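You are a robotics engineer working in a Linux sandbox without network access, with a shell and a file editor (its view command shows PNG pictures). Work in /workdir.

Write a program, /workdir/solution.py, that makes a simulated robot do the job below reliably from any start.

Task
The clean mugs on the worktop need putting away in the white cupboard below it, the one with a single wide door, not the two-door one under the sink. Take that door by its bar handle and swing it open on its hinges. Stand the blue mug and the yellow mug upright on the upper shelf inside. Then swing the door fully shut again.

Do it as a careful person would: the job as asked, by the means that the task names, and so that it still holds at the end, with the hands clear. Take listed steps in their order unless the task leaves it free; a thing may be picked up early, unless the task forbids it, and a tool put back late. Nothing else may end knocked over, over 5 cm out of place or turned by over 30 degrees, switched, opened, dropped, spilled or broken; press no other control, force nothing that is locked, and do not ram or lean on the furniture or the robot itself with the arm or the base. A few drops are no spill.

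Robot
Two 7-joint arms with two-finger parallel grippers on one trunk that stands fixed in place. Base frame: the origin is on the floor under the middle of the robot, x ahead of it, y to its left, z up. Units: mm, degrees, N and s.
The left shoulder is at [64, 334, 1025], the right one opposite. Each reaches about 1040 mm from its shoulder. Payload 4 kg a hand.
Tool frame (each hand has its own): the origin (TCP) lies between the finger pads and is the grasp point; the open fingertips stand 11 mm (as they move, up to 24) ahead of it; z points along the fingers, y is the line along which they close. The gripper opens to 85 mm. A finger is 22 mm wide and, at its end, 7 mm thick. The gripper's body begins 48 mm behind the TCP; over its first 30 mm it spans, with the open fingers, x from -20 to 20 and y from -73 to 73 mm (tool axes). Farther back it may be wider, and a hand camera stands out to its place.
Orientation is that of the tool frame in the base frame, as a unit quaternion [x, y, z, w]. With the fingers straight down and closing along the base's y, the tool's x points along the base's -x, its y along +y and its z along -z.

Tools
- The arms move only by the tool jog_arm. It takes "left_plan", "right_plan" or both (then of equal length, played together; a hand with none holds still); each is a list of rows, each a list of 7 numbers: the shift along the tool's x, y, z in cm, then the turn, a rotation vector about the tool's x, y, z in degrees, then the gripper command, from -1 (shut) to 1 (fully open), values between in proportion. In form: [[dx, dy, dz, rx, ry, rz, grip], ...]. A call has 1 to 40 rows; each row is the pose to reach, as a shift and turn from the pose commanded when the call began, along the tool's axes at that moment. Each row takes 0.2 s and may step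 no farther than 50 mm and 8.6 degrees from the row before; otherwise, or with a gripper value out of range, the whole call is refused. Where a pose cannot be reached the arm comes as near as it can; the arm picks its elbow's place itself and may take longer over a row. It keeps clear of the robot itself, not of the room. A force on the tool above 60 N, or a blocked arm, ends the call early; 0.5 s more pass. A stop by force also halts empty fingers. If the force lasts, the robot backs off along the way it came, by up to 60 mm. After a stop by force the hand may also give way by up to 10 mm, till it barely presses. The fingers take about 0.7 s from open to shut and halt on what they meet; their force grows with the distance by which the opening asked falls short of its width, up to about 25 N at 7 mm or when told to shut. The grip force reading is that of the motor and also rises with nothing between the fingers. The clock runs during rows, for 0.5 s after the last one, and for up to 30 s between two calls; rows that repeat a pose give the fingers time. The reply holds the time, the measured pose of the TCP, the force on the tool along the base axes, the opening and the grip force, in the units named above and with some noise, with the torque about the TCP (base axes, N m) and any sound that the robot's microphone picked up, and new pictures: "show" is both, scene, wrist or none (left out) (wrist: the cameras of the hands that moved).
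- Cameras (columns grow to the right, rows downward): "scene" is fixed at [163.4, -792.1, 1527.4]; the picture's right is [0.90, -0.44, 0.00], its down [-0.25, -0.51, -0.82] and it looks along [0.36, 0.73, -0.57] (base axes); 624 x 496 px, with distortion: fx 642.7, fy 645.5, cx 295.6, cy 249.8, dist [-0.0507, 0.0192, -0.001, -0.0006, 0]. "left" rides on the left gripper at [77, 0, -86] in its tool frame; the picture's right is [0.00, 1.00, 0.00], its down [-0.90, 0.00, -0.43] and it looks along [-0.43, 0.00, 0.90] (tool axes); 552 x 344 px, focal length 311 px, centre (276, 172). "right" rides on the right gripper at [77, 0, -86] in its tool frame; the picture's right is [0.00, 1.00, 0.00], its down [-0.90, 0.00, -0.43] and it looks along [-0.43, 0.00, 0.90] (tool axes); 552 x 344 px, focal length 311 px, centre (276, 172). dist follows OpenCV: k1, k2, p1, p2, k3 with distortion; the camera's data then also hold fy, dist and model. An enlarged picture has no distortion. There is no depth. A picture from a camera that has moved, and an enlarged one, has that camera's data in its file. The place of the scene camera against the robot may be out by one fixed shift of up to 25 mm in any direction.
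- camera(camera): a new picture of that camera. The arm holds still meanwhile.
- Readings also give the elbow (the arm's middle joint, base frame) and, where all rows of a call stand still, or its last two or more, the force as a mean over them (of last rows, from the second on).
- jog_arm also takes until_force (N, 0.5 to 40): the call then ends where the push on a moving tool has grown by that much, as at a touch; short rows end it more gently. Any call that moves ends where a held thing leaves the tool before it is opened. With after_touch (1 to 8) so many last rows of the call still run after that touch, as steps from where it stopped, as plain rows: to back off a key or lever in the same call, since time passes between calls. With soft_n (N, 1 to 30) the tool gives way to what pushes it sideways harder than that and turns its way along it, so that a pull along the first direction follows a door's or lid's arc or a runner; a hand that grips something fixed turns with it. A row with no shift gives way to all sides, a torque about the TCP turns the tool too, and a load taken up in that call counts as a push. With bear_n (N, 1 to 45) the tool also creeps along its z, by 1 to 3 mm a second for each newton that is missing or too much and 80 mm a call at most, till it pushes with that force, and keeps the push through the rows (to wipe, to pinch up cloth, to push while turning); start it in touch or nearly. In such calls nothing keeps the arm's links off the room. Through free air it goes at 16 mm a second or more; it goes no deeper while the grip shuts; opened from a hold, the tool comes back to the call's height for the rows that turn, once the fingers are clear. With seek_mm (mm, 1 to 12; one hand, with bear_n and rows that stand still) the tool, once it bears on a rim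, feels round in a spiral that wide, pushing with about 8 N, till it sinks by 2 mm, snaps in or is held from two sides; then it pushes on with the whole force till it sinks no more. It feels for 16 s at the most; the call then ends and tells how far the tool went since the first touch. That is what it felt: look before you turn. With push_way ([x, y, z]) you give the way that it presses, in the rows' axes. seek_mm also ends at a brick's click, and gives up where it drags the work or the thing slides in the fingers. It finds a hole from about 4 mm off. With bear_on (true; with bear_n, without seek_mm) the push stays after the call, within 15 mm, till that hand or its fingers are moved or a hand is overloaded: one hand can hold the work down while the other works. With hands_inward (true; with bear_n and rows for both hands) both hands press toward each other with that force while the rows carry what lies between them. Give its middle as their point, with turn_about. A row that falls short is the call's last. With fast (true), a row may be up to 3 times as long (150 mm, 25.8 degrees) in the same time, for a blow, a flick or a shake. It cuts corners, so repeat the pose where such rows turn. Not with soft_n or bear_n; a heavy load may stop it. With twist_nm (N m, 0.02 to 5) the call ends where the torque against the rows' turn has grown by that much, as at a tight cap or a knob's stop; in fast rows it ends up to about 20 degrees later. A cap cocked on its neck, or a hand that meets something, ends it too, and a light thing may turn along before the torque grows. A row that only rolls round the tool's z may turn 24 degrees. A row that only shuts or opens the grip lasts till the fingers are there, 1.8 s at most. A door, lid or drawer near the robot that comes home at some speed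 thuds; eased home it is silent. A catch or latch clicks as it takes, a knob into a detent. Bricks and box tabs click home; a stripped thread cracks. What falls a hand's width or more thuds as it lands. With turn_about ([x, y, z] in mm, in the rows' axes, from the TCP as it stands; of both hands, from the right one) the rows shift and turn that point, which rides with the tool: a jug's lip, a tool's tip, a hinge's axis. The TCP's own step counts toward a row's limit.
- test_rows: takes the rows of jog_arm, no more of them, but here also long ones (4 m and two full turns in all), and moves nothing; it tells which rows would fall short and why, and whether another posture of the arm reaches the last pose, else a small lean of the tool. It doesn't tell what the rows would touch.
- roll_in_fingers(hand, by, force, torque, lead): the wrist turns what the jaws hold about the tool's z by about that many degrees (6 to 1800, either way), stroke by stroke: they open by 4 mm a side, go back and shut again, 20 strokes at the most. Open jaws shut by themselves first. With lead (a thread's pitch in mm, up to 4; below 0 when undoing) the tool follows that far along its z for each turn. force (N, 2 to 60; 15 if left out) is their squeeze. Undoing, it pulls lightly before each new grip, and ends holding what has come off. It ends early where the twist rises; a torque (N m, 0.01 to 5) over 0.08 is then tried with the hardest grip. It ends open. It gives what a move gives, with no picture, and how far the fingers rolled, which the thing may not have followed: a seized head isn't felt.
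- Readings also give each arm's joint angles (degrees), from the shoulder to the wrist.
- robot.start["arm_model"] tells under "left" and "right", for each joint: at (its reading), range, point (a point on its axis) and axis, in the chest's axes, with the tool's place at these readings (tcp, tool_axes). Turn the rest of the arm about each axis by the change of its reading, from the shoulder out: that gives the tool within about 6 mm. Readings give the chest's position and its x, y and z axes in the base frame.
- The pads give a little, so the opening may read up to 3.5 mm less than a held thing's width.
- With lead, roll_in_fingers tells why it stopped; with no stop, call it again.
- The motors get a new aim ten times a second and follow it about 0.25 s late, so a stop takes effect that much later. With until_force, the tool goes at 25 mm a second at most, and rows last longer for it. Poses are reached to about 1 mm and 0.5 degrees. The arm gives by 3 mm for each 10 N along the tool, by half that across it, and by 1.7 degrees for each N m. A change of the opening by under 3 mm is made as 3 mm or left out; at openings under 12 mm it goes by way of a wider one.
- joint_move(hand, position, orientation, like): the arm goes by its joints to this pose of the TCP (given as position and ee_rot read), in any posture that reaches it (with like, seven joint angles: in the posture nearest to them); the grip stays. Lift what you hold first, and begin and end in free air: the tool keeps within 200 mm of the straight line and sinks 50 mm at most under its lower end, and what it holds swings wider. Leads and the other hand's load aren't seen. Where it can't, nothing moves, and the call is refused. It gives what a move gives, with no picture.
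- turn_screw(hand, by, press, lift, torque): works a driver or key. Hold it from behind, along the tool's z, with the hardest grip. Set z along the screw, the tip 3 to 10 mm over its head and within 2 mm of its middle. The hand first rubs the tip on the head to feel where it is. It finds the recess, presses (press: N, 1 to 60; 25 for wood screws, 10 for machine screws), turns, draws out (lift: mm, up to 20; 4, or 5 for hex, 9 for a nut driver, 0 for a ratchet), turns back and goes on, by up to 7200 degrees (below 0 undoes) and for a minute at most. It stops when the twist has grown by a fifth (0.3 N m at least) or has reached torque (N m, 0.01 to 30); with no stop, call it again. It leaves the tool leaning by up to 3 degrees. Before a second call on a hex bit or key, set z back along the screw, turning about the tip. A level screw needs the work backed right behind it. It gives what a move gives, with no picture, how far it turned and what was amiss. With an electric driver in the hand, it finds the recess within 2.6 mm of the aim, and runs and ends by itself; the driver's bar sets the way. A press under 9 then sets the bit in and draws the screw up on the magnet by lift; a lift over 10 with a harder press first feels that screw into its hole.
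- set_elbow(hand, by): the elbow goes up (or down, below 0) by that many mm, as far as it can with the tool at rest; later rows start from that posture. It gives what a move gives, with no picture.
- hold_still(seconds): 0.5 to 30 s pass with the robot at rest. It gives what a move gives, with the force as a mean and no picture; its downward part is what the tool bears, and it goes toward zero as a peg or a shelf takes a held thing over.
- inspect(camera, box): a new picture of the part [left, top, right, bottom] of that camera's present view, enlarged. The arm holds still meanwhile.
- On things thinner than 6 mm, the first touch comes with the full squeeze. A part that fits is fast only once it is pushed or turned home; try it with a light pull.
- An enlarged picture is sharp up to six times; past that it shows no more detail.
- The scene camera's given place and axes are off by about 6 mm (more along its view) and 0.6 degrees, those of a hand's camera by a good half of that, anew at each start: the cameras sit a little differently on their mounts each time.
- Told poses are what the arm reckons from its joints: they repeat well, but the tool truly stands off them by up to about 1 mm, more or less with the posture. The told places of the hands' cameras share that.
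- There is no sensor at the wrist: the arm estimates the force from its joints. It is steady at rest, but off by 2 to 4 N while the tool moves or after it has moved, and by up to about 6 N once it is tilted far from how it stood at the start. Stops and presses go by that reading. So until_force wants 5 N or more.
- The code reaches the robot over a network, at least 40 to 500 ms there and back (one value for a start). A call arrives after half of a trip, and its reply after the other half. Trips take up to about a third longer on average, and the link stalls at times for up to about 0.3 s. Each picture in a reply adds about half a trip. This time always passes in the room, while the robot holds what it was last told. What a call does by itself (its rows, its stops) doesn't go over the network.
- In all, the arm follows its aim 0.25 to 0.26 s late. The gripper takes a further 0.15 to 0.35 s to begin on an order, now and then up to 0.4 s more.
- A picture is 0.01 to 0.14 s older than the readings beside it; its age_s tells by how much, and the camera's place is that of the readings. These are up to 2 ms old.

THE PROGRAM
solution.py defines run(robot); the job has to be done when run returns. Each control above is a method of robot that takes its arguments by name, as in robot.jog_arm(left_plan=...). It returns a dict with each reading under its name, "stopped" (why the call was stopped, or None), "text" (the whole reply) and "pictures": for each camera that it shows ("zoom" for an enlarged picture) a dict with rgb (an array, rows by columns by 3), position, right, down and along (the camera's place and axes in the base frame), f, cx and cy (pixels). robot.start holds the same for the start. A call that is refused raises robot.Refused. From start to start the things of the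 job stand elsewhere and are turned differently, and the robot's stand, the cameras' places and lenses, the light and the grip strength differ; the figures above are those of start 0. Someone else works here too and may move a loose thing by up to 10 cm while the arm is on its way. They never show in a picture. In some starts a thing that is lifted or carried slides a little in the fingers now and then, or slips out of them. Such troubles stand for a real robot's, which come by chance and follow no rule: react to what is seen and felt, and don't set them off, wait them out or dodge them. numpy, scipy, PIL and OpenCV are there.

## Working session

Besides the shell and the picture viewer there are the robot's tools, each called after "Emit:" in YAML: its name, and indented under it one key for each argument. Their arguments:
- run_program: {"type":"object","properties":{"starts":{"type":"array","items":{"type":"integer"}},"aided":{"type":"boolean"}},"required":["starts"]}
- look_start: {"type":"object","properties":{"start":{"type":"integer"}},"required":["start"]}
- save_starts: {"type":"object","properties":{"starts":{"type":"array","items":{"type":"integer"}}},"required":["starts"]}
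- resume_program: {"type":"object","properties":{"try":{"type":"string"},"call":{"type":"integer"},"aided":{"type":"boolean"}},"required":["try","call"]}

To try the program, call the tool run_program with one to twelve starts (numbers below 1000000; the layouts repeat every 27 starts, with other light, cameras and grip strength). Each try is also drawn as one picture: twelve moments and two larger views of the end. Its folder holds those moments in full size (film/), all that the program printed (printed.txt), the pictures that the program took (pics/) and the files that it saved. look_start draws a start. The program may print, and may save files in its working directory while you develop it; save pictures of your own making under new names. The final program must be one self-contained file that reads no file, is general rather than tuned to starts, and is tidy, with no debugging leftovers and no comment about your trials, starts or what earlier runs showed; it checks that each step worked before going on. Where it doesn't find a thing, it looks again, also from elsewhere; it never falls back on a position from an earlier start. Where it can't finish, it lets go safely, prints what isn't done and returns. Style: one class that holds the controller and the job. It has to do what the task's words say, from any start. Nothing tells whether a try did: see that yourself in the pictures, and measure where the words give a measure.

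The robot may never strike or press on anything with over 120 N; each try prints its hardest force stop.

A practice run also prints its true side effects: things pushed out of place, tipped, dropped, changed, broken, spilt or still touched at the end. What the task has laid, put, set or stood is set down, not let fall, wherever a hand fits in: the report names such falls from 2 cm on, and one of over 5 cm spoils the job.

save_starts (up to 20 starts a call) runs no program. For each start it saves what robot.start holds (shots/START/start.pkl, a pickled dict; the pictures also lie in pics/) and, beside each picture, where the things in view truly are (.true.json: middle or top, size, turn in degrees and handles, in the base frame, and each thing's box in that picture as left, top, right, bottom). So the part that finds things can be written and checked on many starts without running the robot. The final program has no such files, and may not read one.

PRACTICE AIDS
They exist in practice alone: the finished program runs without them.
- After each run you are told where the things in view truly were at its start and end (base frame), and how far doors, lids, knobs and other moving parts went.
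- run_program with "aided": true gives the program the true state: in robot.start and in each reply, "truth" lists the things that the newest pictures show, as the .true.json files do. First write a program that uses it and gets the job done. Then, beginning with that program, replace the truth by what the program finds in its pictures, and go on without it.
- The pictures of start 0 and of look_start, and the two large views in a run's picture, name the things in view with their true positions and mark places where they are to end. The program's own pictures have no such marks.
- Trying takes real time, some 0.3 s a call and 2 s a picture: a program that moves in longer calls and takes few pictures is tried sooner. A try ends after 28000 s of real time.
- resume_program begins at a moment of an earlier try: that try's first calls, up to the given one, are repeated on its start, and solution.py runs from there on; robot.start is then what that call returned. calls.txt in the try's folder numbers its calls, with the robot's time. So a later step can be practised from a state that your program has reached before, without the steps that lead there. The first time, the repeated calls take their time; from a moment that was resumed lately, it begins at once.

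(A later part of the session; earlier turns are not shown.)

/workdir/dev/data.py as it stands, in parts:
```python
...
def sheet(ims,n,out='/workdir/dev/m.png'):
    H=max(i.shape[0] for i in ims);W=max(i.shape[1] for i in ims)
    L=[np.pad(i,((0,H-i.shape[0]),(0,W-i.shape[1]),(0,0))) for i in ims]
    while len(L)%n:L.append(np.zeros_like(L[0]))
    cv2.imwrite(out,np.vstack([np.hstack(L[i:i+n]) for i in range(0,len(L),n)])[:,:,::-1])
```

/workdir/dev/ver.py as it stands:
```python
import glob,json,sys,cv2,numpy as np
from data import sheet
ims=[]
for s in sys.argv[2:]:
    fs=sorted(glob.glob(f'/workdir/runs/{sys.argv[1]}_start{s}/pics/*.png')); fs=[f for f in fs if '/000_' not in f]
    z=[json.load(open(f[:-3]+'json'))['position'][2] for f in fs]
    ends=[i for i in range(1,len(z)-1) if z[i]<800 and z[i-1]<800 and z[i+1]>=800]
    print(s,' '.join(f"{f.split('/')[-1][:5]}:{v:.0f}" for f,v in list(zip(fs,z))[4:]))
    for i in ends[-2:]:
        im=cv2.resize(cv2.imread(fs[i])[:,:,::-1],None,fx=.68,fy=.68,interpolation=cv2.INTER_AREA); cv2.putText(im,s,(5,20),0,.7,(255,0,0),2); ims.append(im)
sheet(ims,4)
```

```bash
cd /workdir/dev; python ver.py 019 1012 2011 2019 2001 2005 2008 2016 2018 2023 2024 2022 | sed -E 's/_[lr]//g'; cmp ../solution.py sol.py && echo clean
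```

```text
1012 044:1304 051:1180 053:1135 056:1097 059:1121 061:1121 065:1190 072:1180 074:1135 076:1097 080:1120 082:1118 084:1120 086:1088 089:758 091:753 093:710 097:782 104:1180 106:1137 108:1096 111:1114 114:1116 116:1098 119:1168 126:1180 128:1136 130:1098 133:1120 136:1120 138:1118 140:1089 142:758 144:753 147:712 150:784 156:975 172:952 174:952
2011 044:1304 051:1180 053:1136 056:1097 059:1120 061:1118 064:1120 066:1089 068:751 071:746 073:707 077:776 083:1181 086:1135 088:1098 091:1118 093:1116 096:1120 098:1089 100:750 103:747 105:707 108:776 115:977 132:954 134:955
2019 041:1304 048:1180 050:1136 053:1098 056:1120 058:1120 061:1119 063:1089 066:756 068:748 070:718 074:781 082:1147 084:1111 086:1081 090:1112 092:1112 095:1165 102:1147 104:1110 106:1081 109:1110 112:1111 114:1109 116:1080 118:738 121:732 123:690 126:748 133:973 148:954 150:954
2001 043:1305 051:1148 053:1110 056:1081 060:1111 062:1110 064:1110 067:1081 069:734 072:731 074:690 078:743 084:1179 087:1138 089:1097 092:1123 095:1118 097:1119 099:1090 102:751 104:746 106:707 110:777 116:978 133:954 135:954
2005 044:1304 051:1147 053:1110 056:1080 059:1111 061:1109 064:1080 066:734 069:730 071:690 075:744 081:1179 084:1135 086:1097 089:1118 092:1116 094:1118 096:1090 099:750 101:747 103:707 107:776 113:977 130:955 132:953
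2008 044:1304 051:1179 053:1136 056:1097 059:1120 061:1118 064:1120 066:1089 069:754 071:748 073:707 077:779 084:1148 086:1110 088:1082 092:1112 094:1111 096:1111 098:1079 101:738 103:733 105:691 109:746 115:972 132:955 134:954
2016 044:1304 051:1147 053:1111 056:1081 059:1107 061:1108 064:1112 066:1080 069:740 071:734 074:691 077:748 084:1147 086:1110 088:1081 092:1112 094:1110 096:1110 099:1080 101:740 103:735 106:690 109:748 116:971 133:954 135:955
2018 044:1304 051:1148 053:1110 056:1082 059:1110 061:1110 064:1111 066:1081 068:740 071:735 073:692 077:749 084:1180 086:1135 088:1097 092:1118 094:1122 096:1122 099:1193 106:1180 108:1136 110:1097 113:1120 116:1119 118:1120 120:1089 122:756 124:750 127:706 130:782 137:965 153:955 155:954
2023 043:1305 051:1180 053:1135 056:1098 059:1120 061:1120 064:1120 066:1090 069:756 071:751 074:708 077:781 084:1203 089:1305 095:1203 098:1152 100:1106 103:1126 105:1121 108:1107 111:1192 117:1147 119:1110 121:1082 124:1112 127:1110 129:1110 131:1080 133:738 135:735 138:691 141:747 147:972 164:954 166:954
2024 044:1304 051:1148 053:1110 056:1080 059:1110 061:1110 064:1079 066:742 069:736 071:689 075:752 082:1147 084:1111 086:1082 090:1112 092:1112 094:1110 096:1081 099:743 101:740 103:691 107:753 113:976 130:954 132:954
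2022 043:1306 051:1148 053:1110 056:1082 059:1111 061:1110 064:1110 066:1081 068:736 071:730 073:690 077:743 084:1169 086:1132 088:1102 092:1121 094:1120 096:1101 100:1155 106:1180 108:1136 111:1097 114:1119 116:1121 118:1118 121:1088 123:750 125:746 127:707 131:776 140:970 156:955 158:954
clean
```

View /workdir/dev/m.png

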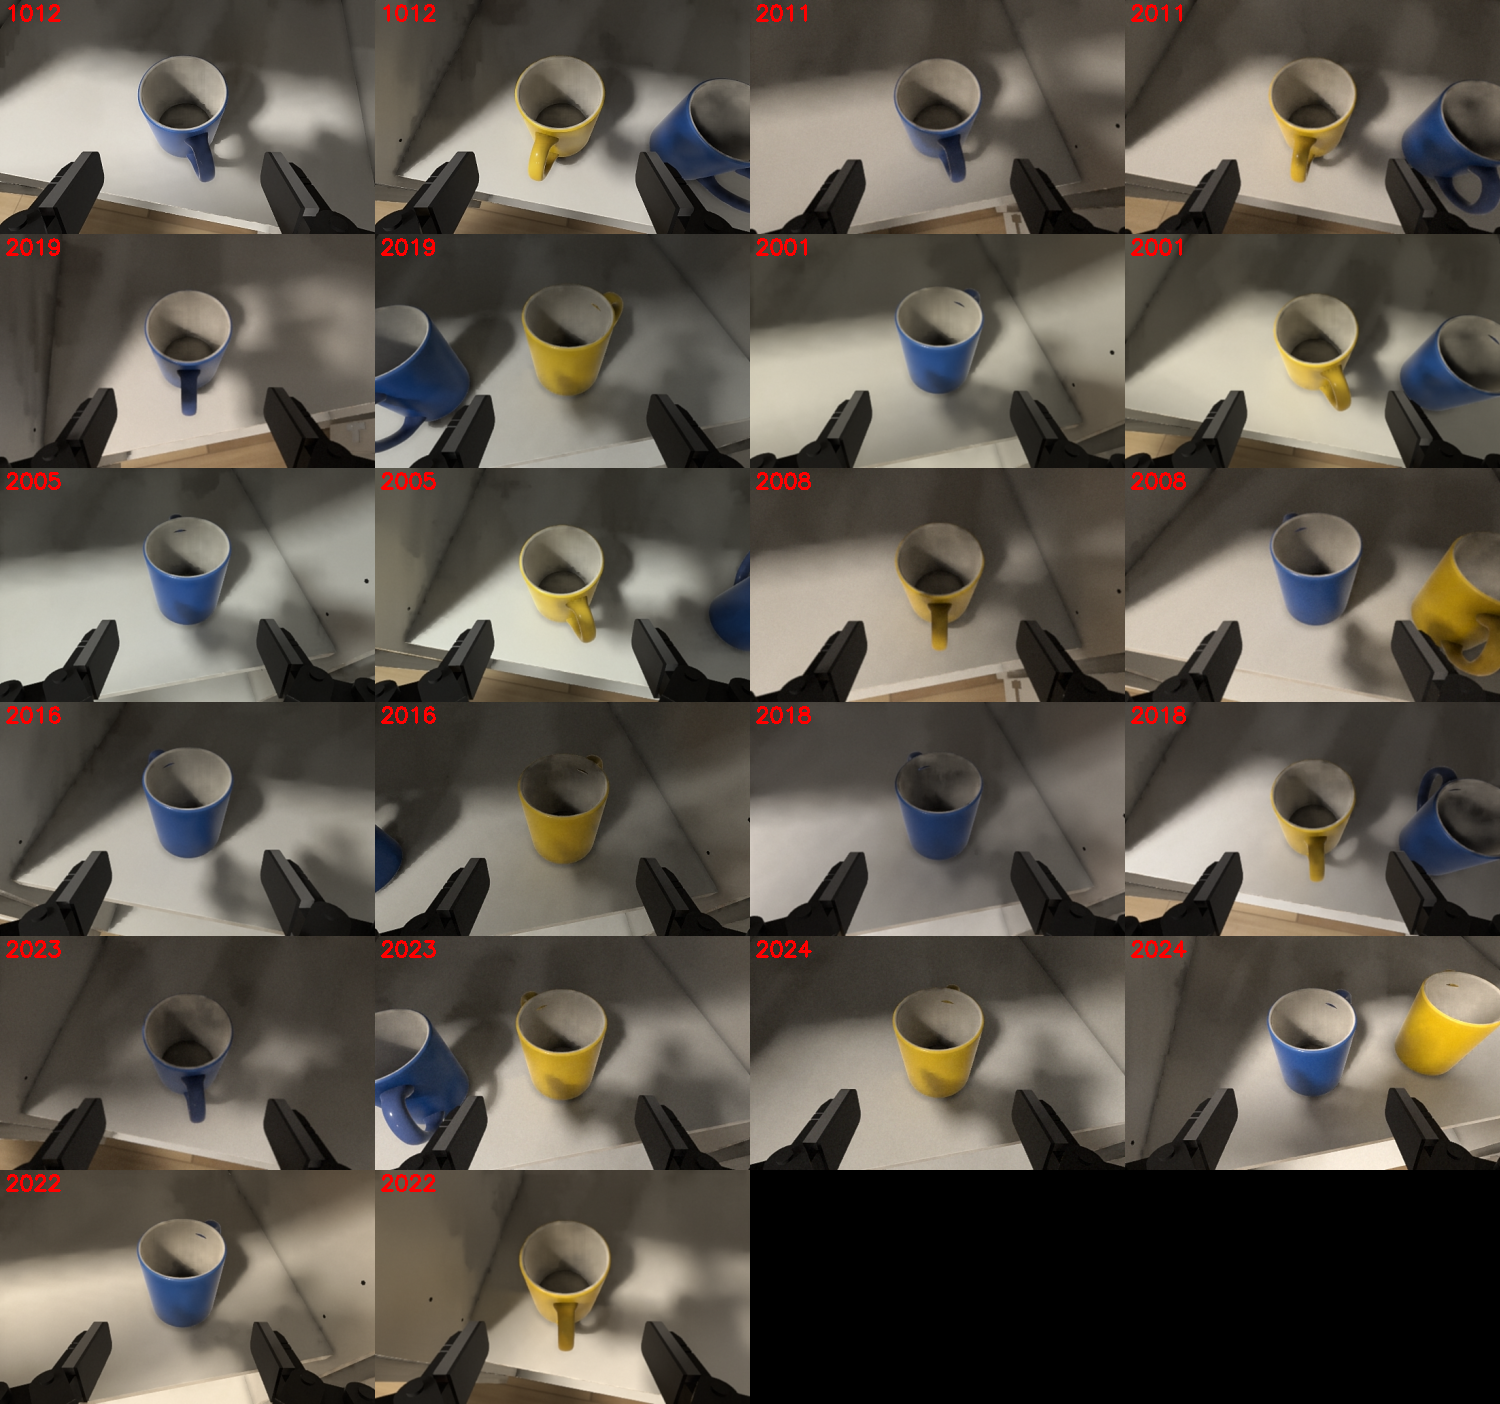

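```bash
cd /workdir/dev; python - <<'E'
import cv2,glob
from data import sheet
ims=[]
for s,ns in ((1012,('056','059','061','065')),(1012,('108','111','116','119')),(2019,('086','090','092','095')),(2018,('088','092','094','099')),(2022,('088','092','096','100')),(2023,('100','103','108','111'))):
    for n in ns:
        im=cv2.resize(cv2.imread(glob.glob(f'/workdir/runs/019_start{s}/pics/{n}_*.png')[0])[:,:,::-1],None,fx=.5,fy=.5,interpolation=cv2.INTER_AREA); cv2.putText(im,f'{s} {n}',(5,20),0,.6,(255,0,0),2); ims.append(im)
sheet(ims,4)
E
cd ..; grep -cE "truth|open\(|pickle" solution.py
```

```text
0
```

View /workdir/dev/m.png

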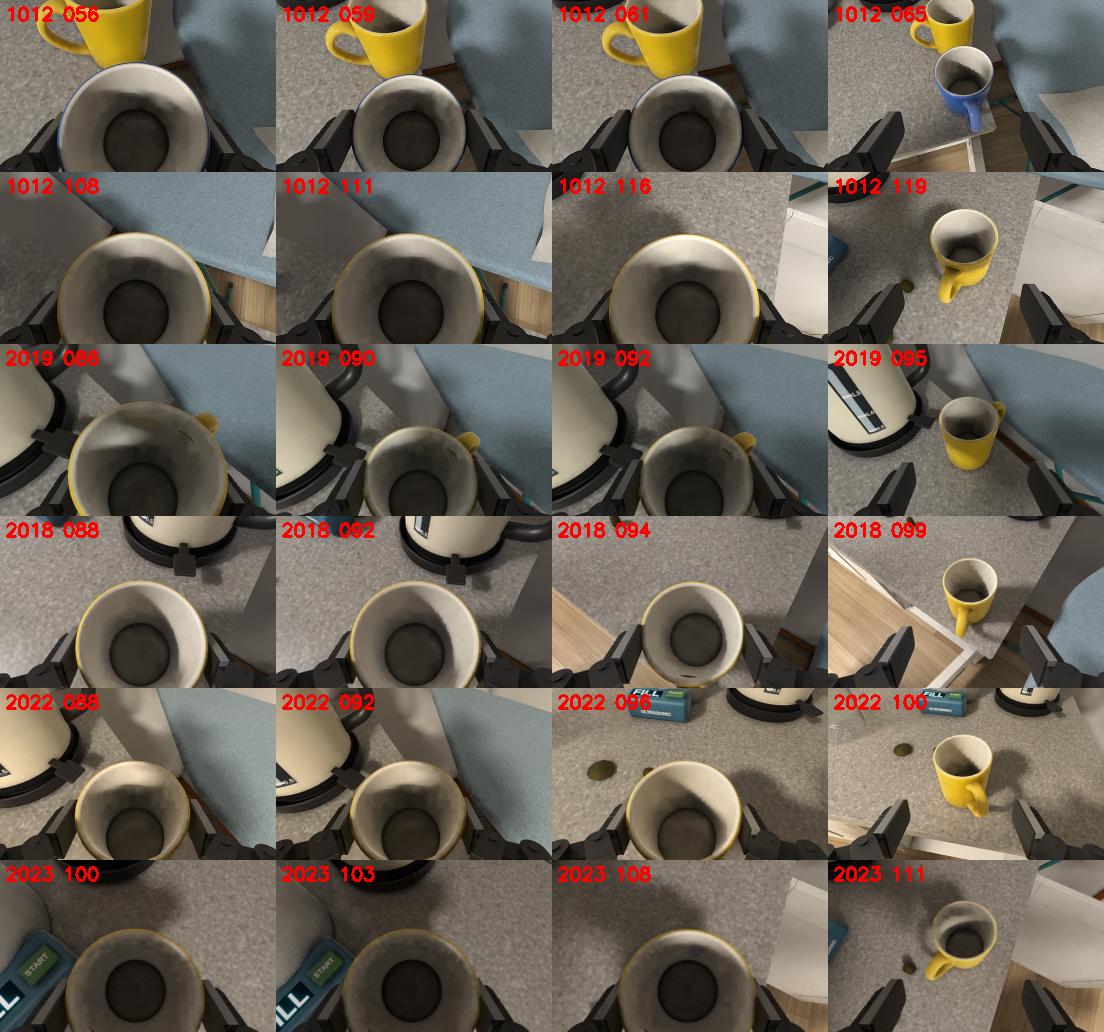

